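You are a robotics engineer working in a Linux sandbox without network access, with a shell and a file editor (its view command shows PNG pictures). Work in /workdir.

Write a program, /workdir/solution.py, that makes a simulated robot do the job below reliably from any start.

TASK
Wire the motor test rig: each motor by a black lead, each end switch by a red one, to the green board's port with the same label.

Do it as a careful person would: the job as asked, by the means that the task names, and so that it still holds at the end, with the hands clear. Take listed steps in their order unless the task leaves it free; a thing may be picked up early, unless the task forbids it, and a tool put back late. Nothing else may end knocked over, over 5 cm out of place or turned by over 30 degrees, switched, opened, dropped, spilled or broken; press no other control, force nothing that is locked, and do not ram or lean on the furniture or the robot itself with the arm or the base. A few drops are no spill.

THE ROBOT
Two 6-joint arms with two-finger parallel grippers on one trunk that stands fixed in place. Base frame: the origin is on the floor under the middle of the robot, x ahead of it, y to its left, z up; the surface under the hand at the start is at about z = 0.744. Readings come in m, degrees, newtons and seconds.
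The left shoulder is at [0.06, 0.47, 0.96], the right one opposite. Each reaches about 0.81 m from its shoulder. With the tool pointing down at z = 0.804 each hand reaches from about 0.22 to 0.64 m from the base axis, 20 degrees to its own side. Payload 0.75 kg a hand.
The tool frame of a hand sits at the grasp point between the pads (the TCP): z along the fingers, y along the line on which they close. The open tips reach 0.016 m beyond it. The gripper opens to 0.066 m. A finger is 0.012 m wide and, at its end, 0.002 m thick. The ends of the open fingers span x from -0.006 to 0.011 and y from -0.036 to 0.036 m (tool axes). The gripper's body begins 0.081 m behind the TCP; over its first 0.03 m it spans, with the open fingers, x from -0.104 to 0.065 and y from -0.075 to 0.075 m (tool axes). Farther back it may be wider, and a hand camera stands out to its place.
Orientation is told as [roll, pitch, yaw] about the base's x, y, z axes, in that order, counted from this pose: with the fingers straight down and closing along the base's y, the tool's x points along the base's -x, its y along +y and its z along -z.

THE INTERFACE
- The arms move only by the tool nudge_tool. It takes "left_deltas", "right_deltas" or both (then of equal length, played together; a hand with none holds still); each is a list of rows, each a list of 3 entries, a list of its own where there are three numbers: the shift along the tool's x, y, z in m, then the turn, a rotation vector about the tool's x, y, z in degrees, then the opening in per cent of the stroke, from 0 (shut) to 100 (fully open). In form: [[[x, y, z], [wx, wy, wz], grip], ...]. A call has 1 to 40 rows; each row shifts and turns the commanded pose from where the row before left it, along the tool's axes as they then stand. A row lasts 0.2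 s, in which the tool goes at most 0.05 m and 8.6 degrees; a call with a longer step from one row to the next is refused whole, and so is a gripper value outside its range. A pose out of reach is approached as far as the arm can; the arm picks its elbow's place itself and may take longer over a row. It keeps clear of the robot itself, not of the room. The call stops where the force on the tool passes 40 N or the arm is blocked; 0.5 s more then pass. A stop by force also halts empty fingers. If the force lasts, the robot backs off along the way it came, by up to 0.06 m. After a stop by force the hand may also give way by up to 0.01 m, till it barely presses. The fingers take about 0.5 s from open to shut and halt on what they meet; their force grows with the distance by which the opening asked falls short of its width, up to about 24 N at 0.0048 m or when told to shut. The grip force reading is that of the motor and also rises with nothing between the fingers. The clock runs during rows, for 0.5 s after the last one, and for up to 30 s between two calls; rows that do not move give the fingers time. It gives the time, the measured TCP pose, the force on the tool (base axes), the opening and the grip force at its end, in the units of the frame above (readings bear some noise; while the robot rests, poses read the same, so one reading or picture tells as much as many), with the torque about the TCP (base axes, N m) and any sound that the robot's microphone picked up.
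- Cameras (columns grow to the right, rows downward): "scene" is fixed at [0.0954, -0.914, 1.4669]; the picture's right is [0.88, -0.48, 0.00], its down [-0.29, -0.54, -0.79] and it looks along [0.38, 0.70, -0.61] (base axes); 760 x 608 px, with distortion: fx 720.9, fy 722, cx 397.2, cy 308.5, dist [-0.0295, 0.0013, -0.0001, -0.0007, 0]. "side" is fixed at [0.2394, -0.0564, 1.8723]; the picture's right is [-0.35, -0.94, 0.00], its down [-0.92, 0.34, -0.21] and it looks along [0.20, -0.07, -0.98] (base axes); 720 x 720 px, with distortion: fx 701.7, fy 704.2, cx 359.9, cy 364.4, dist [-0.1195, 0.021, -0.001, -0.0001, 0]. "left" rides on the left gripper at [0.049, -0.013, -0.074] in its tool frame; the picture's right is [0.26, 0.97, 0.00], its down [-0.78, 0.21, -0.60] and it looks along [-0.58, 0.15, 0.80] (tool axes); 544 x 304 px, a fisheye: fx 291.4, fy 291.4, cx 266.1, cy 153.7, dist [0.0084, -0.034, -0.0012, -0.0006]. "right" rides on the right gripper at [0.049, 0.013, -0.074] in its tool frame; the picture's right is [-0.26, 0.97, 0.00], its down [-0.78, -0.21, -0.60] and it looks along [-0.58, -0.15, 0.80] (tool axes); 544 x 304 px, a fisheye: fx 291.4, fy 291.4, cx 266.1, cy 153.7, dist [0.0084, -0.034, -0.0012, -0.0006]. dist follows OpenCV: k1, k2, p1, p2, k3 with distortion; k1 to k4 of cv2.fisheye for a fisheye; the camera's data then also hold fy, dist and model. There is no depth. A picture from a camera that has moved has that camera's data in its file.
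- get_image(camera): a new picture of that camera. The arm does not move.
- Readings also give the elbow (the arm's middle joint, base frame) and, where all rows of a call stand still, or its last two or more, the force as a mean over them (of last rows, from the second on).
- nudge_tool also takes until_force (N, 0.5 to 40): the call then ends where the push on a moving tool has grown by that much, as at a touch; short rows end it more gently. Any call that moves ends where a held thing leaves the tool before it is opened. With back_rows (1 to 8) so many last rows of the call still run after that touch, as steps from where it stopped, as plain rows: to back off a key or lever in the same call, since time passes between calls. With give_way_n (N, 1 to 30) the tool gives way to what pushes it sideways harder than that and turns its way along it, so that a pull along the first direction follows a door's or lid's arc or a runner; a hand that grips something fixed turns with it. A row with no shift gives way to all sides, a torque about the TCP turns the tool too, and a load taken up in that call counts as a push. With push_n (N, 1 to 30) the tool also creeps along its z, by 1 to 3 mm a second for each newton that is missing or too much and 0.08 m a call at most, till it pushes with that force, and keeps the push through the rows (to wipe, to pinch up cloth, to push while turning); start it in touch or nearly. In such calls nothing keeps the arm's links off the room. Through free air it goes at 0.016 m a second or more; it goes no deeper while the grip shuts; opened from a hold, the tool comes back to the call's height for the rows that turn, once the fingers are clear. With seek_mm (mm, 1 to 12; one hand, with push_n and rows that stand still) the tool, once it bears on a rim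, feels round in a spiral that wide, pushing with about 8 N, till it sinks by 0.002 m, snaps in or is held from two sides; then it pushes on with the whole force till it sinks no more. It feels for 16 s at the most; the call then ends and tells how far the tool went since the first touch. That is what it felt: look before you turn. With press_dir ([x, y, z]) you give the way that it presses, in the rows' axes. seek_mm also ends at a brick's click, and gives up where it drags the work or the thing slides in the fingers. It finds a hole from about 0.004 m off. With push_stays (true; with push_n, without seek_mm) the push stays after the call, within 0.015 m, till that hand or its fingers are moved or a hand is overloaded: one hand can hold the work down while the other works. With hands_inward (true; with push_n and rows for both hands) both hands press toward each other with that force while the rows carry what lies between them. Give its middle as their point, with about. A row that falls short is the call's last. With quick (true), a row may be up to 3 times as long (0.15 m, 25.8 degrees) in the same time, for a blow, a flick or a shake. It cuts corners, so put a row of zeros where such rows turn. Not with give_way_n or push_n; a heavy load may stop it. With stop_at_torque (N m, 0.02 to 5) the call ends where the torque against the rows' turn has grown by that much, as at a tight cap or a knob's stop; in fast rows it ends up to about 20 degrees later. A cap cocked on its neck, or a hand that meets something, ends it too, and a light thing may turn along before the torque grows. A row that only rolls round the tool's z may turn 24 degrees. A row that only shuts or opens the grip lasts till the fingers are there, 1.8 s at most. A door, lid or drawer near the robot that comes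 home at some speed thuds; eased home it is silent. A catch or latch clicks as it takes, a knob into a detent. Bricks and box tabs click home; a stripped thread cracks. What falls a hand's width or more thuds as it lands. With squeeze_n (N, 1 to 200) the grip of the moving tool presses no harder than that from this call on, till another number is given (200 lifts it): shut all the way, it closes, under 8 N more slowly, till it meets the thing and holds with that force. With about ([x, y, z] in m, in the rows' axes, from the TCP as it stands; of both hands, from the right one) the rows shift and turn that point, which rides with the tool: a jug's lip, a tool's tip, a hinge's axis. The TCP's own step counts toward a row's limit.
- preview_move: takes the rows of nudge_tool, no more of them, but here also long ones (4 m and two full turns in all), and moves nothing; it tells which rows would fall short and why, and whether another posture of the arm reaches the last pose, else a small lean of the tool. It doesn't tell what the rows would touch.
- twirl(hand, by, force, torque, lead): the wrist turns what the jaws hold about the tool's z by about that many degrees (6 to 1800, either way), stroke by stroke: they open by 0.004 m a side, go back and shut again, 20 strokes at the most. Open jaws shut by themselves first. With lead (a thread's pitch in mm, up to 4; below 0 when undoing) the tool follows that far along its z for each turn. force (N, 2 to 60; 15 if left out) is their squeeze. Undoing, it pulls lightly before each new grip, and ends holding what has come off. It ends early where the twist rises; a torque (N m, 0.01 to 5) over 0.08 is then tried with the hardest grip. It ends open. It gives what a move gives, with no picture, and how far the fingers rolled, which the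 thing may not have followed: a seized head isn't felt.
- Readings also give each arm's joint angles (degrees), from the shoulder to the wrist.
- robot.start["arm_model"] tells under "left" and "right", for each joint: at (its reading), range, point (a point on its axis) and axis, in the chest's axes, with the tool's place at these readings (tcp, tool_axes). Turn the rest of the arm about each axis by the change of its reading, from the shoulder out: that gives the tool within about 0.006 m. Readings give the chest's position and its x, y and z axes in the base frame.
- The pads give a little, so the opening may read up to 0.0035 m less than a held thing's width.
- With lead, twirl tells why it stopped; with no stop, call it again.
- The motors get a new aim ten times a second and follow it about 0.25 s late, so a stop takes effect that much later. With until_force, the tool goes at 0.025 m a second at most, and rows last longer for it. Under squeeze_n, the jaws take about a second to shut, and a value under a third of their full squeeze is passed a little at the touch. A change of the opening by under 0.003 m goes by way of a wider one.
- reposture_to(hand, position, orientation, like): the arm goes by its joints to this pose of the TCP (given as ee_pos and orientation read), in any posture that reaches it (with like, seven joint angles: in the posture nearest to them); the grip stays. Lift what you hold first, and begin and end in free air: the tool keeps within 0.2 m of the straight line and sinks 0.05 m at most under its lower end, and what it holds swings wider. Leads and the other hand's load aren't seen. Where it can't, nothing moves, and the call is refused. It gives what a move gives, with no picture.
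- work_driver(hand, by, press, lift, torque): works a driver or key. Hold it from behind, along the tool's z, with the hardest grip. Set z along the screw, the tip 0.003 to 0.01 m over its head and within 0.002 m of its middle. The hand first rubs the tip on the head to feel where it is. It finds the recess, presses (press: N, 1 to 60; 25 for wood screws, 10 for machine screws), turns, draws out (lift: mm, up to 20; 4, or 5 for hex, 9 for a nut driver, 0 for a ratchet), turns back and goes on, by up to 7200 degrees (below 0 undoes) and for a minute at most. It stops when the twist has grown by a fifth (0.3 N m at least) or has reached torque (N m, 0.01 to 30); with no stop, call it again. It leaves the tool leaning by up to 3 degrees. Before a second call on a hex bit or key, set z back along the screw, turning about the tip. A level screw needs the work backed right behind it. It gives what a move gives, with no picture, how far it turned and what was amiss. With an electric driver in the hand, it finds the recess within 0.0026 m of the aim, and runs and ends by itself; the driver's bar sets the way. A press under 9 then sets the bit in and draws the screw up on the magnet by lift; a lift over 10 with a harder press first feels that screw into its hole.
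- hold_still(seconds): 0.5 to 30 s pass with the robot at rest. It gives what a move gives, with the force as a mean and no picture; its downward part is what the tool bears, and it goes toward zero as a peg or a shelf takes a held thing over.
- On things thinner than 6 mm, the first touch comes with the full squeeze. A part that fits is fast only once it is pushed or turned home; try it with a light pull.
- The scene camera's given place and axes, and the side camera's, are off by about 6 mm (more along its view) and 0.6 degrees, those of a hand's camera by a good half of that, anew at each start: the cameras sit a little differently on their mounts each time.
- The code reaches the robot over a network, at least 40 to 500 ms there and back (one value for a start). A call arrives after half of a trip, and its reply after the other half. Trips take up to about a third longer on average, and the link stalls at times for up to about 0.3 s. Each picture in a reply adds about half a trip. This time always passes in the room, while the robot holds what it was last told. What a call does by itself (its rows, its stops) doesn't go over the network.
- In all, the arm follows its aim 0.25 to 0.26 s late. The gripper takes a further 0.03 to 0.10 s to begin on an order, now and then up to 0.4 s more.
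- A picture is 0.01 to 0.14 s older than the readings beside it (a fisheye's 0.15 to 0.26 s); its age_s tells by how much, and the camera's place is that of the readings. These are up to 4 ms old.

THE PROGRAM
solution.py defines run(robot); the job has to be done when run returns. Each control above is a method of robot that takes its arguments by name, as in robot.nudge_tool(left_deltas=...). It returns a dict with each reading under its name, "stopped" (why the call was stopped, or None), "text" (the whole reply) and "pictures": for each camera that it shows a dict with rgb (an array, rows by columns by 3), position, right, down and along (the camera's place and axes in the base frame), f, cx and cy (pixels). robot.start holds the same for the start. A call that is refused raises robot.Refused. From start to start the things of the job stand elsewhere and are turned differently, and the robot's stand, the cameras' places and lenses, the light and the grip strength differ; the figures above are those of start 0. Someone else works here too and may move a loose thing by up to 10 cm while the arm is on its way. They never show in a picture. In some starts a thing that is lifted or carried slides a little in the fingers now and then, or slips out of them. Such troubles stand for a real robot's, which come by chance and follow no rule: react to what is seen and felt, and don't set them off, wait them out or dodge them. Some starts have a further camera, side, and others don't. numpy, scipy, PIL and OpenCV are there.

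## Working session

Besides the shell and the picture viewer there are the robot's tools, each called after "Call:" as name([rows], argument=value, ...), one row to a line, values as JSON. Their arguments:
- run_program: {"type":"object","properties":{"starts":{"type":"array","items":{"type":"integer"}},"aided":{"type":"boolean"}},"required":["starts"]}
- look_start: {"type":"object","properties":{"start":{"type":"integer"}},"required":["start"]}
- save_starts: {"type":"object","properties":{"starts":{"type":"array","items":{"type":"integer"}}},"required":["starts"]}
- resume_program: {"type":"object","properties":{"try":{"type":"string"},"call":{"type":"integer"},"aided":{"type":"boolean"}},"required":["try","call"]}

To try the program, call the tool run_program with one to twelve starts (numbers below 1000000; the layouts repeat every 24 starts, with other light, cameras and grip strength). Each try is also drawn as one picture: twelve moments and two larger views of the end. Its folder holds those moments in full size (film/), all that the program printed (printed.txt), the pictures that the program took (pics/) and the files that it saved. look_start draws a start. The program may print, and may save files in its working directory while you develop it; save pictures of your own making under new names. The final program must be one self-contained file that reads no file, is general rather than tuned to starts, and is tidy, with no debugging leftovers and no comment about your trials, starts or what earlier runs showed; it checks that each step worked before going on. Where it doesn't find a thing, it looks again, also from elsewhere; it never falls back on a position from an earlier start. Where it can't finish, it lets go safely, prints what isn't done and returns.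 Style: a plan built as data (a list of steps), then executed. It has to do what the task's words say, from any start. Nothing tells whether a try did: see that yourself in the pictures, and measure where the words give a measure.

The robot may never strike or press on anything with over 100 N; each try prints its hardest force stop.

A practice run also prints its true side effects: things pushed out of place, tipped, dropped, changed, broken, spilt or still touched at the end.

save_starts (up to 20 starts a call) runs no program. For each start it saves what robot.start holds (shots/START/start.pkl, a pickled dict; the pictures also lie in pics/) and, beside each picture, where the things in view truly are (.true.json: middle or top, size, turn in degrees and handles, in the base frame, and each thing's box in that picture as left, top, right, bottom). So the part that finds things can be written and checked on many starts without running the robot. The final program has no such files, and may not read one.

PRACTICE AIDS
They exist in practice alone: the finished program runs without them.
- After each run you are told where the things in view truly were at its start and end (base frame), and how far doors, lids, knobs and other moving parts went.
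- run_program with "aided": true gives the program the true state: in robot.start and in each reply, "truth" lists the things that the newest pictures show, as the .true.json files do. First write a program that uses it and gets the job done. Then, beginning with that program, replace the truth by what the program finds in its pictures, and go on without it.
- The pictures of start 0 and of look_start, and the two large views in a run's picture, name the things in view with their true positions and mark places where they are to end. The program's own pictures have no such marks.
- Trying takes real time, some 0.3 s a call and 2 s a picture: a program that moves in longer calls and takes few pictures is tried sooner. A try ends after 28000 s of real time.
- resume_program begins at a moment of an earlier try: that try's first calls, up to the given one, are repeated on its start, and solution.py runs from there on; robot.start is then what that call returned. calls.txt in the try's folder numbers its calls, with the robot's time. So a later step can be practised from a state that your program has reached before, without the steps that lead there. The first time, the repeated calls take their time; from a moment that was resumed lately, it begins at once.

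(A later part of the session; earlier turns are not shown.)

```bash
cd /workdir && cat parts/p5_leads.py; cat dev.py
```

```text
def find_wall(views, rig):
    """How far beyond the rig's middle the table ends at the wall."""
    grid = plane_grid(0.12, 0.5, -0.45, 0.45, 0, 0.002)[:, ::5]
    steps = []
    for view in views:
        u = view.project(rig(grid))
        colour = np.where(view.shows(u)[..., None], np.log(view.sample(u) + 10), np.nan)
        hue = colour - colour.mean(-1, keepdims=True)
        steps.append(hue[6:] - hue[:-6])
    steps = np.concatenate(steps, 1)
    seen = np.isfinite(steps[..., 0])
    size = np.array([np.linalg.norm(np.median(s[ok], 0)) if ok.sum() > 20 else 0 for s, ok in zip(steps, seen)])
    size = np.convolve(size, np.ones(5) / 5, "same")
    return float(grid[size.argmax() + 3, 0, 0])


def cover_rig(view, rig, filled):
    """Marks where the picture shows the rig's parts and the plugs that are in their ports."""
    cover = np.zeros(view.blocked.shape, np.uint8)
    for x, y, z, a, b in list(SOLIDS[2:]) + [(*PORTS[i, :2], PORTS[i, 2] + BODY, 0.013, 0.019) for i in filled]:
        corners = [(x + i * a / 2, y + j * b / 2, h) for i in (-1, 1) for j in (-1, 1) for h in (PLANK_Z, z)]
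        cv2.fillConvexPoly(cover, cv2.convexHull(np.round(view.project(rig(corners))).astype(np.int32)), 1)
    return cv2.dilate(cover, np.ones((3, 3))).astype(np.float32)


class Plug:
    """A loose plug, with its lead's line and the plug or the port at the other end where these are known."""
    def __init__(self, pose, shape, score=0.0):
        self.pose, self.shape, self.score, self.wide = pose, shape, score, shape.wide
        self.mate, self.tether, self.lead = None, None, np.zeros((0, 3))

    @property
    def middle(self):
        return self.pose([0, 0, -BODY / 2])

    @property
    def root(self):
        return self.pose([0, 0, -BODY])

    @property
    def ends(self):
        return [self, self.mate] if self.mate else [self]

    @property
    def line(self):
        """Points along the lead and its plugs."""
        tips = [end.pose([0, 0, NOSE]) for end in self.ends]
        return finely(np.vstack([tips[0], self.root, self.lead] + tips[1:]), 0.004)

    def meets(self, lead):
        _, y, z = self.pose.inv(finely(lead)).T
        return np.any((np.abs(y) < self.shape.width / 2 - 0.002) & (z > -BODY) & (z < 0.003))


def finely(line, step=0.001):
    """Points at even steps along a line."""
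    run = np.r_[0, np.cumsum(np.linalg.norm(np.diff(line, axis=0), axis=1))]
    return np.column_stack([np.interp(np.arange(0, run[-1], step), run, axis) for axis in line.T])


def gaps_between(line, other):
    """How far each point of a line is from another line, seen from above."""
    return np.linalg.norm(line[:, None, :2] - other[:, :2], axis=2).min(1)


def crossings(lead, other):
    """Where two leads meet, seen from above."""
    line, points = finely(lead), []
    gaps = gaps_between(line, finely(other))
    for _ in range(3):
        if gaps.min() < 0.002:
            points.append(np.r_[line[gaps.argmin(), :2], TABLE_Z + 0.005])
            gaps[np.linalg.norm((line - points[-1])[:, :2], axis=1) < 0.06] = 1
    return points


def break_in(view, lead, point):
    """How much a lead's look changes near a point: little where it lies on top, much where it is crossed."""
    line = finely(lead, 0.0005) * [1, 1, 0] + point[2] * UP
    at = np.linalg.norm(line - point, axis=1).argmin()
    part = np.arange(max(at - 56, 3), min(at + 57, len(line) - 3))
    s = (part - at) / 56
    smooth = np.polynomial.polynomial.polyval(s, np.polynomial.polynomial.polyfit(s, line[part], 2)).T
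    sideways, offsets = cross(unit(np.gradient(smooth, axis=0)), UP), np.arange(-40, 41) * 0.00025
    u = view.project(smooth[:, None] + offsets[:, None] * sideways[:, None])
    strip, shown = np.log(view.sample(u) + 10), view.shows(u[:, 40])
    if shown.mean() < 0.7:
        return np.nan
    band = np.clip((np.abs(np.arange(-11, 12)) - 7.0) / 1.5, -0.6, 1)
    likeness = cv2.filter2D(strip[..., 1], -1, (band - band.mean())[None])
    bends = np.array(list(itertools.product(range(-12, 13), range(-12, 13, 2), range(-8, 9, 2))))
    courses = np.round(40 + bends @ [s ** 0, s, s * s]).astype(int)
    rows = np.arange(len(s))
    course = courses[(likeness[rows, courses].mean(1) - 0.002 * np.abs(bends).sum(1)).argmax()]
    colour = cv2.blur(cv2.blur(strip, (5, 1))[rows, course], (1, 3))[shown]
    change = (colour - np.median(colour[np.abs(s[shown]) > 0.4], 0))[np.abs(s[shown]) < 0.5]
    return float(np.max(np.abs(change[:, 0] - change[:, 1]) + np.maximum(-change.mean(1), 0), initial=0))


class Survey:
    """The loose plugs and their leads, as some pictures of the table show them."""
    STEP, LENGTH = 0.008, {True: 0.336, False: 0.306}

    def __init__(self, views, rig, wall, filled):
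        self.views, self.rig, self.wall, self.plugs, self.close_views = views, rig, wall, [], []
        for view in views:
            view.cover = cover_rig(view, rig, filled)
            red, green = view.img[..., 0], view.img[..., 1]
            around = cv2.morphologyEx(green, cv2.MORPH_CLOSE, cv2.getStructuringElement(cv2.MORPH_ELLIPSE, (11, 11)))
            dark, ruddy = (around - green) / (around + 20), np.clip(((red - green) / (red + green + 10) - 0.1) / 0.08, 0, 1)
            view.leads = {True: dark * (1 - ruddy), False: dark * ruddy}
        points, white = self.whiteness()
        tried = np.zeros((0, 3))
        for _ in range(2):
            soft = cv2.GaussianBlur(white, (0, 0), 2.0)
            peaks = (soft > 0.13) & (soft == cv2.dilate(soft, np.ones((7, 7))))
            spots = points[peaks][np.argsort(-soft[peaks] * np.where(rig.inv(points[peaks])[:, 0] < 0.02, 0.5, 1))]
            spots = [spot for spot in spots if np.linalg.norm(tried - spot, axis=1).min(initial=1) > 0.003][:24]
            tried = np.vstack([tried] + spots)
            for plug in sorted(filter(None, map(self.plug_at, spots)), key=lambda plug: -plug.score):
                if plug.score > 0.64 and all(np.linalg.norm(plug.middle - other.middle) > 0.0115 for other in self.plugs):
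                    self.plugs.append(plug)
                    _, y, z = np.moveaxis(plug.pose.inv(points), -1, 0)
                    white[(np.abs(y) < plug.shape.width / 2 + 0.003) & (z > -BODY - 0.003) & (z < NOSE + 0.003)] = 0

    def whiteness(self):
        """A map of the table that shows where something solid is lighter than its ground."""
        grid = plane_grid(-0.14, self.wall - 0.005, -0.7, 0.7, 0.008, 0.002)
        grid[..., 2] += np.minimum(floor_height(grid), PLANK_Z)
        points, white = self.rig(grid), np.zeros(grid.shape[:2], np.float32)
        for view in self.views:
            u = view.project(points)
            shown = view.shows(u) & (np.linalg.norm(points - view.pose.p, axis=-1) < 0.6)
            if shown.any():
                light = view.sample(u).min(-1)
                ground = cv2.medianBlur(np.where(shown, light, np.median(light[shown])).astype(np.uint8), 35)
                ratio = np.clip(light / (ground + 1.0) - 1, 0, 0.6) * shown * (view.sample(u, view.cover) < 0.5)
                white = np.maximum(white, cv2.morphologyEx(ratio.astype(np.float32), cv2.MORPH_OPEN, cv2.getStructuringElement(cv2.MORPH_ELLIPSE, (5, 5))))
        return points, white

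    def lead_sign(self, points, wide):
        """From -1 where the pictures show no lead of that colour at the points to 1 where they do."""
        total, count = np.zeros(len(points)), np.zeros(len(points))
        for view in self.views:
            if view.shows(view.project(points[::max(len(points) // 60, 1)])).any():
                u, away = view.project(points), points - view.pose.p
                weight = view.shows(u) * (view.sample(u, view.cover) < 0.5) / np.einsum("ij,ij->i", away, away) ** 2
                total += weight * np.clip(view.sample(u, view.leads[wide]) / 0.2 - 1, -1, 1)
                count += weight
        return total / (count + 1)

    def best_views(self, point):
        star = np.array([(1, 0, 0), (-1, 0, 0), (0, 1, 0), (0, -1, 0), (0, 0, 0)])
        shares = [view.shows(view.project(point + 0.014 * star)).mean() - np.linalg.norm(point - view.pose.p) for view in self.views]
        return [self.views[i] for i in np.argsort(shares)[::-1][:2] if shares[i] > max(shares) - 0.15]

    def plug_at(self, spot):
        """The plug that explains a white spot best, or None."""
        views = self.best_views(spot)
        light = views[0].sample(views[0].project(spot + plane_grid(-0.002, 0.0021, -0.002, 0.0021, 0, 0.001))).min(-1)
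        if np.percentile(light, 10) < 0.65 * light.max():
            return None
        spot = np.r_[spot[:2], TABLE_Z + min(floor_height(self.rig.inv(spot)), BOARD_Z)]
        headings, guesses = np.radians(np.arange(0, 360, 10)), []
        tails = spot + 0.005 * UP - np.arange(0.015, 0.034, 0.002)[:, None] * np.array([lying(h)[:, 2] for h in headings])[:, None]
        shifts = plane_grid(-0.006, 0.0061, -0.006, 0.0061, 0, 0.0015).reshape(-1, 3)
        for wide in (True, False):
            signs = self.lead_sign(tails.reshape(-1, 3), wide).reshape(len(headings), -1).mean(1)
            leads = [i for i in np.argsort(-signs) if signs[i] > -0.6 and signs[i] >= max(signs[i - 1], signs[(i + 1) % 36])]
            for i, off, on_edge in itertools.product(leads[:4], (-0.3, 0, 0.3), {False, wide}):
                shape, R = SHAPES[wide, on_edge], lying(headings[i] + off)
                pose = Pose(R, spot + R @ [shape.thick / 2, 0, 0.008])
                scores = np.mean([edge_scores(view, shape, pose, shifts) for view in views], 0)
                guesses.append((scores.max(), shape, pose.shifted(shifts[scores.argmax()])))
        plugs = []
        for _, shape, pose in sorted(guesses, key=lambda guess: -guess[0])[:4]:
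            fit = Fit(views, shape, pose, spread([0.001, 0.002, 0.002], [10, 3, 3], pose.R), (3, 2, 2), pose([0, 0, -0.008]))
            stubs = [fit.pose([(-0.1 * s, bend * s, -BODY - s) for s in np.arange(0.004, 0.021, 0.002)]) for bend in np.arange(-0.3, 0.31, 0.1)]
            stub = self.lead_sign(np.vstack(stubs), shape.wide).reshape(len(stubs), -1).mean(1).max()
            top = np.median(views[0].sample(views[0].project(fit.pose(shape.top))), 0)
            plugs.append(Plug(fit.pose, shape, fit.score + 0.08 * stub - 0.03 * shape.on_edge - 2 * max(0.78 - top.min() / top.max(), 0)))
        return max(plugs, key=lambda plug: plug.score, default=None)

    def trace(self, plug, port=None):
        """Follows a plug's lead over its length, towards a port if one is given; gives ways and their scores."""
        length = self.LENGTH[plug.wide] - (self.STEP if port is None else 0.045)
        count = int(round(length / self.STEP))
        step, to_rig = length / count, self.rig.inv
        ways, heads, scores = to_rig(plug.root)[None, None], -(to_rig.R @ plug.pose.R[:, 2])[None], np.zeros(1)
        bends = np.array([(a, b) for a in (-0.36, -0.2, -0.08, 0, 0.08, 0.2, 0.36) for b in (-0.25, 0, 0.25)])
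        for left in step * np.arange(count)[::-1]:
            sides = unit(cross(heads, UP) + 1e-6)
            turned = unit(heads[:, None] + bends[:, :1] * sides[:, None] + bends[:, 1:] * cross(sides, heads)[:, None]).reshape(-1, 3)
            parent = np.repeat(np.arange(len(heads)), len(bends))
            last = ways[parent, -1]
            points = last + step * turned
            floor = np.minimum(floor_height(points), np.minimum(last[:, 2] + 0.002, BOARD_Z)) + LEAD_RADIUS
            points[:, 2] = np.maximum(points[:, 2], floor)
            turned = unit(points - last)
            aloft = np.minimum((points[:, 2] - floor) / 0.015, 1) * (0.5 if port is None or left > 0.22 else 0.05)
            gained = scores[parent] - aloft - 5 * np.sum((turned - heads[parent]) ** 2, 1)
            short = np.zeros(len(points))
            if port is not None:
                short = np.maximum(np.linalg.norm(points - PORTS[port] - (BODY + 0.035) * UP, axis=1) - 0.9 * left - 0.015, 0) / 0.003
            order = np.argsort(short - gained)
            _, first = np.unique(np.round(points[order] / [0.0015, 0.0015, 0.003]) @ [1, 1e3, 1e6], return_index=True)
            keep = order[first]
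            probes = self.rig(np.vstack([points[keep], (points[keep] + last[keep]) / 2]))
            gained[keep] += self.lead_sign(probes, plug.wide).reshape(2, -1).mean(0)
            keep = keep[np.argsort((short - gained)[keep])[:200]]
            ways, heads, scores = np.concatenate([ways[parent[keep]], points[keep, None]], 1), turned[keep], gained[keep]
        return self.rig(ways), heads @ self.rig.R.T, scores - short[keep]

    def pair(self, wide, tethers, bystanders):
        """Pairs the plugs of one kind by their leads, with each other and with the ports that hold a lead's one end.

        Each such port comes with the way along the rig that its lead should take. A plug that lies
        where one of another lead lay before is believed to hang on a port only if its lead shows well."""
        plugs = [plug for plug in self.plugs if plug.wide == wide]
        links, alone, ways = np.full((len(plugs),) * 2, -99.0), np.zeros(len(plugs)), {}
        for i, plug in enumerate(plugs):
            lines, heads, scores = self.trace(plug)
            alone[i], plug.lead = max(scores.max() / 2 - 6, 0), lines[scores.argmax()]
            for j, other in enumerate(plugs):
                miss = other.pose.inv(lines[:, -1]) + [0, 0, BODY + self.STEP]
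                closed = scores - np.linalg.norm(miss / [0.004, 0.002, 0.003], axis=1) - 10 * (1 - heads @ other.pose.R[:, 2])
                links[i, j], ways[i, j] = closed.max(), lines[closed.argmax()]
        both = 0.75 * np.maximum(links, links.T) + 0.25 * np.minimum(links, links.T)

        @functools.cache
        def match(rest):
            if not rest:
                return 0.0, []
            i, options = rest[0], []
            for j in rest:
                score, pairs = match(tuple(k for k in rest if k not in (i, j)))
                options.append((score + alone[i], pairs) if i == j else (score + both[i, j], pairs + [(i, j)]))
            return max(options)

        hung = {(port, None): (-7, None) for port in tethers}
        for port, (i, plug) in itertools.product(tethers, enumerate(plugs)):
            if np.linalg.norm(plug.root - self.rig(PORTS[port])) < self.LENGTH[wide] + 0.02:
                lines, _, scores = self.trace(plug, port)
                doubt = 12 * any(np.linalg.norm(plug.middle - spot) < 0.008 for spot in bystanders)
                doubt += 2 * (tethers[port] * (self.rig.inv(plug.middle)[1] - PORTS[port, 1]) < 0)
                hung[port, i] = max(scores.max() / 2, alone[i]) + 0.05 * scores.max() - doubt, lines[scores.argmax()]
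        choices = itertools.product(*([i for other, i in hung if other == port] for port in tethers))
        choices = [choice for choice in choices if all(i is None or choice.count(i) == 1 for i in choice)]
        rest = lambda choice: match(tuple(i for i in range(len(plugs)) if i not in choice))
        choice = max(choices, key=lambda choice: rest(choice)[0] + sum(hung[key][0] for key in zip(tethers, choice)))
        for port, i in zip(tethers, choice):
            if i is not None:
                plugs[i].tether, plugs[i].lead = port, hung[port, i][1]
        for pair in rest(choice)[1]:
            for i, j in (pair, pair[::-1]):
                plugs[i].mate, plugs[i].lead = plugs[j], ways[i, j] if links[i, j] >= links[j, i] else ways[j, i][::-1]

    def hanging_on(self, port):
        return next((plug for plug in self.plugs if plug.tether == port), None)

    def leads(self):
        """One plug of each lead that is loose at both ends."""
        return [plug for i, plug in enumerate(self.plugs) if plug.mate not in self.plugs[:i] and plug.tether is None]

    def covered(self, plug):
        """Whether a lead shows on the plug's top."""
        view, half = self.best_views(plug.middle)[0], plug.shape.width / 2 - 0.002
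        top = plane_grid(-half, half, -BODY + 0.003, -0.002, plug.shape.thick / 2, 0.001)[..., [2, 0, 1]]
        light = view.sample(view.project(plug.pose(top))).min(-1)
        return np.mean(light < 0.62 * np.percentile(light, 80)) > 0.08
"""dev harness: logs to log.txt, pictures with fits, state pickles for resume"""
import sys,time,pickle,os,traceback,functools
import numpy as np, cv2, core
from core import *
np.set_printoptions(precision=1,suppress=True,linewidth=220)
LOG=None; ST=dict(n=0,last=None,fits=[],depth=0,t=0,truth=None,t0=time.time())
def log(*a):
    global LOG
    if LOG is None: LOG=open('log.txt','w',buffering=1)
    print(*a,file=LOG)
def fmt(x):
    if isinstance(x,Pose): n=x.R[:,2]; return f'P{x.p*1000}b{np.degrees(np.arctan2(n[0],n[2])):.0f}'
    if isinstance(x,Plug):
        n=x.pose.R[:,2]; return f"{'B' if x.wide else 'r'}{'e'*x.shape.on_edge}{CAL[0].rig().inv(x.middle)*1000}h{np.degrees(np.arctan2(n[1],n[0])):.0f}"
    if isinstance(x,Arm): return x.side
    if isinstance(x,Dock): return 'edge' if abs(x.mouth.R[0,0])<0.5 else 'flat'
    if isinstance(x,(tuple,list)): return '('+','.join(fmt(y) for y in x)+')'
    if isinstance(x,float): return f'{x:.3g}'
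    if isinstance(x,np.ndarray): return str(x*1000) if x.size==3 else 'arr'
    if isinstance(x,Grasp): return f'G{"s" if x.straight else "m"}{x.swing}t{x.twist}c{x.cost:.1f}'
    return str(x)
CAL=[None]; FILM=[1]; LIMIT=[4200]
class Spy:
    def __init__(s,robot): s.robot=robot; s.start=robot.start; s.Refused=robot.Refused
    def __getattr__(s,name):
        if name.startswith('__'): raise AttributeError(name)
        def f(**k):
            if time.time()-ST['t0']>LIMIT[0] and name!='get_image': raise RuntimeError('watchdog')
            r=getattr(s.robot,name)(**k); ST['n']+=1; ST['truth']=r.get('truth') or ST['truth']; ST['t']=r.get('t',ST['t'])
            if r.get('heard') or r.get('stopped'): log(f"  ! #{ST['n']} {name} heard={r.get('heard')} stopped={str(r.get('stopped')).replace('it sank and bears again, or is held from two sides; the commanded pose is now t','sank').replace('stopped in ','')[:70]}",*[v for a,v in r.items() if 'went since' in a and 'stopped' not in a])
            if name=='nudge_tool' and ('short' in r['text'] or 'reach' in r['text']): log('  TEXT',[l for l in r['text'].split('\n') if 'short' in l or 'reach' in l])
            if name in('nudge_tool','reposture_to'):
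                h=k.get('hand') or ('left' if 'left_deltas' in k else 'right')
                log(f"    #{ST['n']}",name[:3],h[0],len(k.get(h+'_deltas',[])),{a:b for a,b in k.items() if a in('push_n','squeeze_n','seek_mm')} or '',r[h+'_ee_pos'],r[h+'_orientation'],'F',r[h+'_wrist_force'],'op',r[h+'_opening'],'q',r[h+'_joint angles'][4:],'t',r['t'])
            return r
        return f
def flush():
    if ST['last']:
        n,v=ST['last']; cv2.imwrite(f'p{n:03d}.png',v.rgb[...,::-1]); im=cv2.resize(v.rgb,None,fx=2,fy=2,interpolation=cv2.INTER_CUBIC)
        for f in ST['fits']:
            for u,g,sh in zip(f.u,f.good,f.shown):
                if sh: cv2.circle(im,tuple(int(x) for x in np.round((u+.5)*2-.5)),1,(0,255,255) if g else (255,0,255),-1)
        if ST['fits']: cv2.imwrite(f'd{n:03d}.jpg',im[...,::-1])
        pickle.dump(slim(v),open(f'p{n:03d}.pkl','wb'))
    ST['last']=None; ST['fits']=[]
def slim(v): return dict(pose=v.pose,tool=v.tool,f=v.f,c=v.c,k=v.k,fingers=np.packbits(v.fingers),rig=CAL[0].rig(),truth=v.truth,n=v.n)
def loadview(d,n):
    s=pickle.load(open(f'{d}/p{n:03d}.pkl','rb')); rgb=cv2.imread(f'{d}/p{n:03d}.png')[...,::-1].copy(); R=s['pose'].R
    v=View(dict(rgb=rgb,right=R[:,0],down=R[:,1],along=R[:,2],position=s['pose'].p,f=s['f'][0],fy=s['f'][1],cx=s['c'][0],cy=s['c'][1],dist=s['k'][:4],model='fisheye'))
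    v.tool=s['tool']; v.fingers=np.unpackbits(s['fingers']).reshape(rgb.shape[:2]); v.blocked=np.maximum(v.rim,cv2.dilate(v.fingers,np.ones((5,5)))); v.rigpose=s['rig']; v.truth=s['truth']; v.n=n
    return v
def truth_near(p):
    c=[t for t in ST['truth'] or [] if 'plug' in t['name']]
    if not c: return ''
    t=min(c,key=lambda t:np.linalg.norm(np.array(t['centre'])-p)); return f"TRUE d{(np.array(t['centre'])-p)*1000} yaw {t['yaw']} tilt {t['tilt']}"
def held_truth(arm):
    h=ST['job'].hold
    if not h or h.arm is not arm or not ST['truth']: return ()
    P=arm.pose@h.pose; return truth_near(P([0,0,(NOSE-BODY)/2])),f'mine tilt {angle(P.R[:,2],-UP):.0f}'
def ortho(S,step=0.001,x0=-0.1,x1=0.34,y0=-0.56,y1=0.56):
    g=plane_grid(x0,x1,y0,y1,0.004,step); P=S.rig(g); im=np.zeros(g.shape,np.float32); best=np.full(g.shape[:2],9.)
    for v in S.views:
        u=v.project(P); d=np.where(v.shows(u),np.linalg.norm(P-v.pose.p,axis=-1),9); m=d<best; im[m]=v.sample(u,v.rgb.astype(np.float32))[m]; best=np.minimum(best,d)
    im=np.ascontiguousarray(im[::-1,::-1].astype(np.uint8))
    def px(Q):
        q=S.rig.inv(Q); return np.round(np.stack([(y1-q[...,1])/step,(x1-q[...,0])/step],-1)).astype(np.int32)
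    for k,p in enumerate(S.plugs):
        c=(0,255,255) if p.wide else (255,255,0)
        cv2.line(im,tuple(px(p.middle)),tuple(px(p.pose([0,0,0.02]))),(0,0,255),1); cv2.putText(im,f'{k} {p.score:.2f}',tuple(px(p.middle)+[-20,-12]),0,0.4,c,1)
        for q in p.lead: cv2.circle(im,tuple(px(q)),1,tuple(int(x) for x in np.random.default_rng(min(k,S.plugs.index(p.mate)) if p.mate in S.plugs else k+50).integers(80,255,3)),-1)
    return im
def hook():
    def wrap(owner,name,after):
        f=getattr(owner,name)
        @functools.wraps(f)
        def g(*a,**k):
            r=f(*a,**k); after(r,*a); return r
        setattr(owner,name,g)
    def looked(v,arm,*a):
        flush(); v.n=ST['n']; v.truth=ST['truth']; ST['last']=(ST['n'],v)
        log(f"    #{ST['n']} look {arm.side[0]}",v.rig and f'{v.rig.count} {v.rig.share:.2f} s{v.rig.strain:.0f} {v.rig.moved[:3]*1000}','pinch',CAL[0].rig().inv(v.tool(PINCH))*1000,*held_truth(arm))
    wrap(Arm,'look',looked)
    def inhand(f,v,shape,*a):
        guess=ST['job'].hold.pose
        ST['fits'].append(f); h=v.tool.inv@f.pose; log(f"   held#{v.n} b{np.degrees(np.arctan2(h.R[0,2],h.R[2,2])):.0f} pinch{h.inv(PINCH)[::2]*1000} sc {f.score:.2f}",'EDGE'*shape.on_edge,f"(guess b{np.degrees(np.arctan2(guess.R[0,2],guess.R[2,2])):.0f} {guess.inv(PINCH)[::2]*1000})")
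    wrap(core,'plug_in_hand',inhand)
    def atrest(f,v,shape,guess,*a):
        ST['fits'].append(f); log(f'   rest#{v.n} {fmt(Plug(f.pose,f.model))} tilt{f.pose.R[2,1:]*57.3} moved{(f.pose.p-guess.p)*1000} sc {f.score:.2f}')
    wrap(core,'plug_at_rest',atrest)
    def surveyed(S,job,port):
        log(f"   survey s{ST['n']:03d} views {len(S.views)} plugs {len(S.plugs)} mated {sum(p.mate is not None for p in S.plugs)} wall {S.wall:.3f} minscore {min([p.score for p in S.plugs],default=0):.2f} norig {sum(v.rig is None for v in S.views)}",[(p.tether,fmt(p)) for p in S.plugs if p.tether is not None]); cv2.imwrite(f"s{ST['n']:03d}.jpg",ortho(S)[...,::-1])
        pickle.dump(dict(views=[v.n for v in S.views],plugs=[(p.pose,p.wide) for p in S.plugs]),open(f"s{ST['n']:03d}.pkl",'wb'))
    wrap(Job,'survey',surveyed)
    def settled(r,arm,goal,*a):
        log('     err',(arm.pose(PINCH)-goal(PINCH))*1000,'goal',CAL[0].rig().inv(goal(PINCH))*1000)
    wrap(Arm,'settle',settled)
    def went(r,arm,*goals):
        if FILM[0] and len(goals)>14 and ST.get('film') and ST['job'].hold and goals[-1].p[2]>1.05:
            ST['film']=0; cv2.imwrite(f"h{ST['n']:03d}.jpg",arm.robot.get_image(camera='scene')['pictures']['scene']['rgb'][...,::-1])
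    wrap(Arm,'go',went)
    wrap(core,'break_in',lambda r,v,lead,c: log(f'   break#{v.n} at{CAL[0].rig().inv(c)[:2]*1000} from{CAL[0].rig().inv(lead[0])[:2]*1000} {r:.2f}'))
    wrap(core,'slot_lightness',lambda r,v,rig,port: r is not None and r<0.75 and log(f'   slot#{v.n} {port} {r:.2f}'))
    ml=core.match_labels
    def labels(views,rig):
        r=ml(views,rig); log('   hues',len(views),np.array([np.degrees(np.angle(label_hue(views,rig,l))) for l in LABELS]),r)
        return r or (len(views)>3 and [(10,5),(11,4),(6,0),(7,2),(8,1),(9,3)])
    core.match_labels=labels
    for name in 'advance choose pick grip set_upright press_home plug_in lay_out swing_round read_labels check_ports draw_out overlap'.split():
        def make(name,f):
            def g(self,*a):
                if name=='advance':
                    pickle.dump({k:v for k,v in self.__dict__.items() if k not in('robot','arms')}|dict(arms={s:{k:v for k,v in x.__dict__.items() if k!='robot'} for s,x in self.arms.items()}),open(f"st{ST['n']:03d}.pkl",'wb'))
                if name not in('choose','overlap','grip'): log(f"> #{ST['n']} {name}{fmt(a[:1] if name=='plug_in' else a)}",f"t={ST['t']:.0f} real={time.time()-ST['t0']:.0f} filled={sorted(self.filled)}" if name=='advance' else '')
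                if name=='lay_out': ST['film']=1
                try: r=f(self,*a)
                except Trouble as e:
                    log(f"< #{ST['n']} {name} TROUBLE {e}"); ST['troubles']=ST.get('troubles',0)+(name=='advance')
                    if ST['troubles']>=ST.get('most',99): raise RuntimeError('too many troubles')
                    raise
                if name=='overlap': r and log(f"   overlap {fmt(a[1:])} {r:.2f}")
                elif r is not None: log(f"< {name} {fmt(r)}")
                if name=='lay_out': log('   lane',self.laid and self.rig.inv(self.laid[-1][[0,-1]])[:,:2].ravel()*1000)
                if name=='set_upright': h=self.hold; log(f'   upright b{swing_of(h.pose):.0f}')
                if name=='grip': h=self.hold; log('   grasp',h.arm.side,f'swing{swing_of(h.pose):.0f} tw{a[3]} roll{np.degrees(h.taken.R[2,1]):.0f}','op',h.arm.opening)
                if name=='check_ports': log('   filled',sorted(self.filled))
                if name=='read_labels': log('   links',self.links)
                return r
            return g
        if hasattr(Job,name): setattr(Job,name,make(name,getattr(Job,name)))
def start(robot,state=None):
    hook(); r=Spy(robot)
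    if state:
        r.start=robot.hold_still(seconds=0.5); ST['n']=int(state[-7:-4])+1
    job=Job(r)
    if state:
        d=pickle.load(open(state,'rb'))
        for s,x in d.pop('arms').items(): job.arms[s].__dict__.update(x)
        job.__dict__.update(d)
    CAL[0]=job.calibration; ST['job']=job
    return job
def finish(job):
    flush()
    for c in ('scene','side'):
        try: cv2.imwrite(f'end_{c}.jpg',job.robot.get_image(camera=c)['pictures'][c]['rgb'][...,::-1])
        except Exception: pass
    print('filled',len(job.filled),f"t={ST['t']:.0f} real={time.time()-ST['t0']:.0f} cpu={time.process_time():.0f}")
def play(robot,state=None,goes=26,most=99,plan=None):
    ST['most']=most
    import threading; t=threading.Timer(LIMIT[0]+200,lambda: os._exit(3)); t.daemon=True; t.start()
    job=start(robot,state); job.goes_left=goes; core.print=log
    try:
        if not state: job.execute(PREPARATION)
        job.wanted=[]; job.execute(plan or wiring_plan(job.links))
    except Exception: log(traceback.format_exc()); print(traceback.format_exc()[-300:])
    finish(job)
```

```bash
cd /workdir; cat t21.py; cat stats.py
```

```text
import re,sys,glob,pickle,numpy as np
from core import *
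np.set_printoptions(precision=1,suppress=True,linewidth=200)
num=lambda s:np.array([float(x) for x in re.findall(r'-?\d+\.?\d*',s)])
rows=[]
for f in sorted(glob.glob(f'runs/{sys.argv[1]}*/log.txt')):
    d=f[:-8]; L=open(f).read().split('\n')
    for i,l in enumerate(L):
        if l.startswith('> ') and 'plug_in(' in l: port=int(l.split('(')[1].split(')')[0])
        if l.startswith('   held#'): held=l
        if l.startswith('> ') and 'set_upright(' in l:
            j=next((k for k in range(i,len(L)) if L[k].startswith('   upright')),None)
            if j is None: continue
            B=L[i:j]; look=next(x for x in B if ' look ' in x); n=int(re.search(r'#(\d+)',look)[1])
            after=next((x for x in L[j:j+8] if x.startswith('   held#')),None); la=next((x for x in L[j:j+8] if ' look ' in x),'')
            if 'TRUE' not in look or not after or 'TRUE' not in la: continue
            dd=num(look.split('TRUE d')[1].split('yaw')[0])
            if np.abs(dd).max()>20: continue
            s=pickle.load(open(f'{d}/p{n:03d}.pkl','rb')); rig=s['rig']
            offs=[]
            for m in sorted(glob.glob(f'{d}/p*.pkl'),key=lambda x:-int(x.split('/p')[-1][:-4]))[:60:6]:
                for t in pickle.load(open(m,'rb'))['truth'] or []:
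                    if 'plug' in t['name'] and t['tilt']<4:
                        q=rig.inv(np.array(t['centre']))-PORTS-[0,0,(BODY-NOSE)/2]; k=np.linalg.norm(q,axis=1).argmin()
                        if np.linalg.norm(q[k])<0.012: offs.append((PORTS[k,1],*q[k]))
            if not offs: continue
            offs=np.array(offs); w=1/(0.05+np.abs(offs[:,0]-PORTS[port,1]))**2; off=(offs[:,1:]*w[:,None]).sum(0)/w.sum()*1000
            errs=[num(x) for x in B if x.strip().startswith('err')]; k5=next(k for k,x in enumerate(B) if "'squeeze_n': 5" in x)
            st=[num(x) for x in B[:k5] if x.strip().startswith('err')][-1]; k2=next(k for k,x in enumerate(B) if "'squeeze_n': 200" in x)
            en=[num(x) for x in B[:k2] if x.strip().startswith('err')][-1]
            t0=float(look.split(' tilt ')[1].split()[0]); t1=float(la.split(' tilt ')[1].split()[0]); m0=float(look.split()[-1])
            e=rig.R.T@dd-off; op=re.findall(r'op (\S+)',' '.join(B[k5-3:k5+1]))
            rows.append((t1/max(t0,1),f"{d[14:]:>2} #{n:<4} P{port:<2} {look.split()[2]} t{t0:.0f}/{m0:.0f}->{t1:.0f} e{e[::2]} off{off} st{st[[0,2]]} en{en[[0,2]]} pinch{held.split('pinch')[1].split(' sc')[0]} op{op[0]}>{op[-1]}"))
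for r in sorted(rows,reverse=True): print(r[1])
import re,sys,glob,os
TR=os.environ.get('TR')
for d in sys.argv[1:]:
  for f in sorted(glob.glob(f'runs/{d}*/log.txt')):
    L=open(f).read().split('\n'); print('==',f)
    cur=''
    def pl(s):
        m=re.search(r'(\w+)\[(.*?)\]h(-?\d+)',s); v=[float(x) for x in m[2].split()]; return f'{m[1]}{v[0]:.0f},{v[1]:.0f}'+(f',z{v[2]:.0f}' if v[2]>8 else '')+f'h{m[3]}'
    for l in L:
        if l.startswith('> ') and 'advance(' in l:
            if cur: print(cur)
            m=re.search(r'#(\d+) advance\((\d+)',l); cur=f'#{m[1]} P{m[2]}:'
        elif l.startswith('   survey'):
            m=re.search(r'(s\d+) views (\d+) plugs (\d+) mated (\d+)',l); cur+=f' {m[1]} v{m[2]} n{m[3]}/{m[4]}'
        elif l.startswith('< choose'):
            cur+=('' if l.endswith('None)') else ' TOP')
        elif l.startswith('> ') and 'pick(' in l:
            cur+=' pick '+pl(l)+l.split(',')[-1].split(')')[0]
        elif l.startswith('   grasp'): cur+=' '+l.split()[1][0].upper()+l.split()[2][5:]
        elif l.startswith('   held#'):
            m=re.search(r'b(-?\d+) pinch\[(.*?)\] sc (\S+)',l); v=[float(x) for x in m[2].split()]; cur+=f' {m[1]}/{-v[1]:.0f}/{m[3][2:]}'
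        elif l.startswith('> ') and 'set_upright(' in l: cur+=' UP'+l.split(',')[1].split(')')[0]+'e'*('edge' in l)
        elif 'TRUE' in l and 'look' in l and TR: cur+=(' T'+l.split(' tilt ')[1].split()[0]+'/'+l.split()[-1])*(max(abs(float(x)) for x in re.findall(r'-?[\d.]+',l.split('TRUE d')[1].split('yaw')[0]))<20)
        elif l.startswith('   overlap'): cur+=' ov'+l.split()[-1]
        elif l.startswith('   lane'): cur+=' LAY'+','.join(str(round(float(x))) for x in re.findall(r'-?[\d.]+',l))
        elif l.startswith('  TEXT'): cur+=' SHORT'
        elif l.startswith('> ') and 'swing_round(' in l: cur+=' SWING'
        elif l.startswith('> ') and 'draw_out(' in l: cur+=' DRAW'
        elif l.startswith('   filled'): cur+=' CHECK'+l.split('filled')[1].replace(' ','')
        elif l.startswith('  !'):
            m=re.search(r'#(\d+) \S+ heard=(.*) stopped=(.*)',l); w=re.search(r'\[(.*)\]',m[3])
            cur+=' '+(m[2].upper()+'#'+m[1] if m[2] not in('None','snap') else 'snap' if m[2]=='snap' else 'MISS' if w else 'STOP#'+m[1]+':'+m[3][:40])+(str([round(float(x)*1000) for x in w[1].split(',')]).replace(' ','') if w else '')
        elif 'TROUBLE' in l and ('advance' in l): cur+=' !'+l.split('TROUBLE')[1]
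    print(cur)
```

```bash
cd /workdir && cat t11.py off.py ed.py t13.py t22.py t19.py; cat build.sh
```

```text
import sys,glob,time,copy,off,dev,core,cv2,lib,numpy as np
from core import *
from dev import fmt
ims=[]
for d in sys.argv[1:]:
    d='runs/'+d; sn=int(sorted(glob.glob(d+'/s[0-9]*.jpg'))[0][-7:-4])
    job,views=off.restore(d,sn); job.laid=[]; job.shunned=[]; job.tally=collections.Counter(); job.filled=set(); job.hold=None; job.bystanders=[]
    job.partner={a:b for l in job.links for a,b in (l,l[::-1])}
    job.look_closely=lambda p:None
    S=off.survey(job,views); im=dev.ortho(S,y0=-0.62,y1=0.62); print('==',d,job.rig.p[:2].round(3),{p:job.pluggers(p) for p in range(12)} if len(sys.argv)<4 else '')
    px=lambda Q:tuple(np.round([(0.62-job.rig.inv(Q)[1])/0.001,(0.34-job.rig.inv(Q)[0])/0.001]).astype(int))
    for port in (5,4,7,8):
        t=time.time()
        try: plug,goal,side,grasp,spared=job.choose(S,port)
        except Trouble as e: print(port,e); continue
        print(port,fmt((plug,goal,side,grasp,spared)),f'{time.time()-t:.1f}s',end=' ')
        if not grasp.straight:
            arm=job.arms[side]; pose=job.room.grasp_pose(side,plug,grasp)
            arm.aim=arm.read=pose_of(side,job.calibration.joints(side,pose)); arm.adrift=False
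            job.hold=Hold(arm,plug,grasp.twist,1); job.hold.plug=plug; rec=[]
            def send(aims,**k): rec.extend(aims); arm.aim=arm.read=aims[-1]; return True
            arm.send=send; arm.opening=0.015; t=time.time(); job.laid=[]
            job.lay_out(goal,spared)
            q=np.array([joints_of(side,a) for a in rec]); 
            print('lane',job.laid and job.rig.inv(job.laid[-1][[0,-1]])[:,:2].ravel()*1000,'rows',len(rec),'q',q[:,2:].min(0).round(),q[:,2:].max(0).round(),'tilt',round(max(angle(a.R[:,2],-UP) for a in rec)),f'{time.time()-t:.1f}s',end='')
            if job.laid: cv2.arrowedLine(im,px(job.laid[-1][0]),px(job.laid[-1][-1]),(255,0,255),2,tipLength=0.03); cv2.line(im,px(plug.middle),px(job.laid[-1][-1]),(255,255,255),1)
            job.laid=[]
        print()
    ims.append(im)
lib.mosaic(ims,'m',cols=2,scale=0.7)
"""offline restore of a job + survey from a run dir"""
import sys,pickle,glob,numpy as np
sys.path.insert(0,'/workdir')
import dev,core
from core import *
class Dummy: pass
def restore(d,sn):
    st=max(f for f in glob.glob(d+'/st[0-9]*.pkl') if int(f.split('/st')[-1][:-4])<=sn) if True else None
    st=sorted((int(f.split('/st')[-1][:-4]),f) for f in glob.glob(d+'/st[0-9]*.pkl') if int(f.split('/st')[-1][:-4])<=sn)[-1][1]
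    D=pickle.load(open(st,'rb')); job=Job.__new__(Job); job.arms={}
    for s,x in D.pop('arms').items():
        a=Arm.__new__(Arm); a.__dict__.update(x); job.arms[s]=a
    job.__dict__.update(D); dev.CAL[0]=job.calibration
    views=[dev.loadview(d,n) for n in pickle.load(open(f'{d}/s{sn:03d}.pkl','rb'))['views']]
    return job,views
def survey(job,views):
    tethers={o:-job.towards(o) for o in job.filled if job.partner[o] not in job.filled}
    S=Survey(views,job.rig,job.wall,job.filled)
    for w in (False,True): S.pair(w,{o:v for o,v in tethers.items() if WIDE[o]==w},job.bystanders)
    job.room=Room(job.calibration,job.wall,job.filled,job.arches,S.plugs)
    return S
def sub(f,*pairs):
    f='/workdir/'+f; s=open(f).read()
    for a,b in zip(pairs[::2],pairs[1::2]):
        assert s.count(a)==1,(f,a,s.count(a)); s=s.replace(a,b)
    open(f,'w').write(s)
def cut(f,start,end,new):
    f='/workdir/'+f; s=open(f).read(); assert s.count(start)==1,(start,s.count(start)); i=s.index(start); j=s.index(end,i+1) if end else len(s)
    open(f,'w').write(s[:i]+new+s[j:])
import sys,glob,time,copy,off,dev,core,numpy as np
from core import *
from dev import fmt
def fake(job):
    rec=[]
    for arm in job.arms.values():
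        def send(aims,arm=arm,**k):
            rec.extend((arm.side,a) for a in aims); arm.aim=aims[-1]; q=joints_of(arm.side,arm.aim); arm.read=pose_of(arm.side,q-lags(q).mean(0))
            if 'seek_mm' in k: arm.heard+='snap'
            arm.opening=max(arm.grip/100*STROKE,W[0]); return True
        arm.send=send; arm.look=lambda:None; arm.adrift=False; arm.slack=np.zeros((2,6)); arm.anchor=lambda:None
    job.look_at_held=lambda *a,**k:None; job.look_at_lying=lambda *a:True; job.look_closely=lambda p:None
    return rec
W=[0.012]
def rng(rec):
    q=np.array([joints_of(s,a) for s,a in rec]); return f'rows {len(rec)} q {q[:,2:].min(0).round()} {q[:,2:].max(0).round()}'
if __name__=='__main__':
  for d in sys.argv[1:]:
    d='runs/'+d; sn=int(sorted(glob.glob(d+'/s[0-9]*.jpg'))[0][-7:-4])
    job,views=off.restore(d,sn); job.laid=[]; job.shunned=[]; job.filled=set(); job.hold=None
    S=off.survey(job,views); rec=fake(job); print('==',d,job.rig.p[:2].round(3))
    for port in (5,4,11,10):
        print(port,job.pluggers(port),{s:(job.dock(port,True).leans(s,held_at(63)) or [0])[-1] for s in SIDES})
    for edge in (False,True):
      for port in (5,4):
        job.filled=set(); S=off.survey(job,views)
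        c=[(job.straight_way(p,port),p) for p in S.plugs if not p.wide]; (cost,side,g),p=min(c,key=lambda x:x[0][0])
        if not g: continue
        W[0]=0.010 if edge else 0.012; rec.clear(); t=time.time()
        try: job.carry(S,p,port,side,g)
        except Trouble as e: print('  trouble',e)
        print('  ',port,edge,side,fmt(g),job.filled,rng(rec),job.laid and job.rig.inv(job.laid[-1][[0,-1]])[:,:2].ravel()*1000,f'{time.time()-t:.1f}s')
import sys,off,dev,core,numpy as np
from core import *
from dev import fmt
def why(job,side,plug,g):
    pose=g.pose(plug); q=job.calibration.joints(side,pose); R=job.room
    return f"sw{g.swing} str{stretch(side,pose):.3f} q{q[2:].round()} yaw{yaw_of(side,pose):.0f} reach{int(R.reaches(side,pose))} wall{R.off_wall(pose)*1000:.0f} hand{R.clearance(pose(HAND_POINTS),R.far)*1000:.0f} fing{R.clearance(pose(finger_points(g.gap(plug))),R.near)*1000:.1f} wir{R.clearance(pose(HAND_POINTS),R.wiring)*1000:.0f}"
for a in sys.argv[1:]:
    d,sn,port=a.split(':'); port=int(port); job,views=off.restore('runs/'+d,int(sn)); S=off.survey(job,views)
    print('==',a,job.rig.p[:2].round(3),job.pluggers(port))
    plugs=[p for p in S.plugs if p.wide==WIDE[port] and (p.tether==job.partner[port] if job.partner[port] in job.filled else p.tether is None)]
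    for p in plugs:
        print(fmt(p),fmt(job.straight_way(p,port)),fmt(job.moving_way(p,port)),'unw%.0f'%job.unwinding_yaw(p,port),'tail%.1f'%job.tail_cost(port,p.middle,p.lead[-1]))
        if p.tether is not None or np.sign(job.rig.R.T[1]@p.pose.R[:,2])==job.towards(port):
            for side in SIDES:
                for g in (PLAIN_GRASPS[0],PLAIN_GRASPS[3]): print('    ',side,why(job,side,p,g))
import sys,pickle,glob; from core import *
np.set_printoptions(precision=0,suppress=True,linewidth=200)
r=pickle.load(open('rigs.pkl','rb')); seen=set()
for k,P in (r.items() if isinstance(r,dict) else enumerate(r)):
    key=tuple((P.p[:2]/0.02).round())
    if key in seen: continue
    seen.add(key)
    job=Job.__new__(Job); job.calibration=Calibration(*P.p[:2],bearing(P.R[:,0])); job.room=Room(job.calibration,0.32); job.links=[(10,5),(11,4),(6,0),(7,2),(8,1),(9,3)]; job.filled={4,5,10,11}
    job.partner={a:b for l in job.links for a,b in (l,l[::-1])}
    print(k,P.p[:2]*1000,*[f"{p}:"+''.join(f'{s[0]}{v-FLATTEST}' for s,v in job.pluggers(p).items()) for p in range(12)])
cd /workdir; cat parts/p*.py > core.py; python3 -m pyflakes core.py 2>/dev/null | head; cd /tmp; python3 -c "import runpy; runpy.run_path('/workdir/solution.py')['run']" && echo ok
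```

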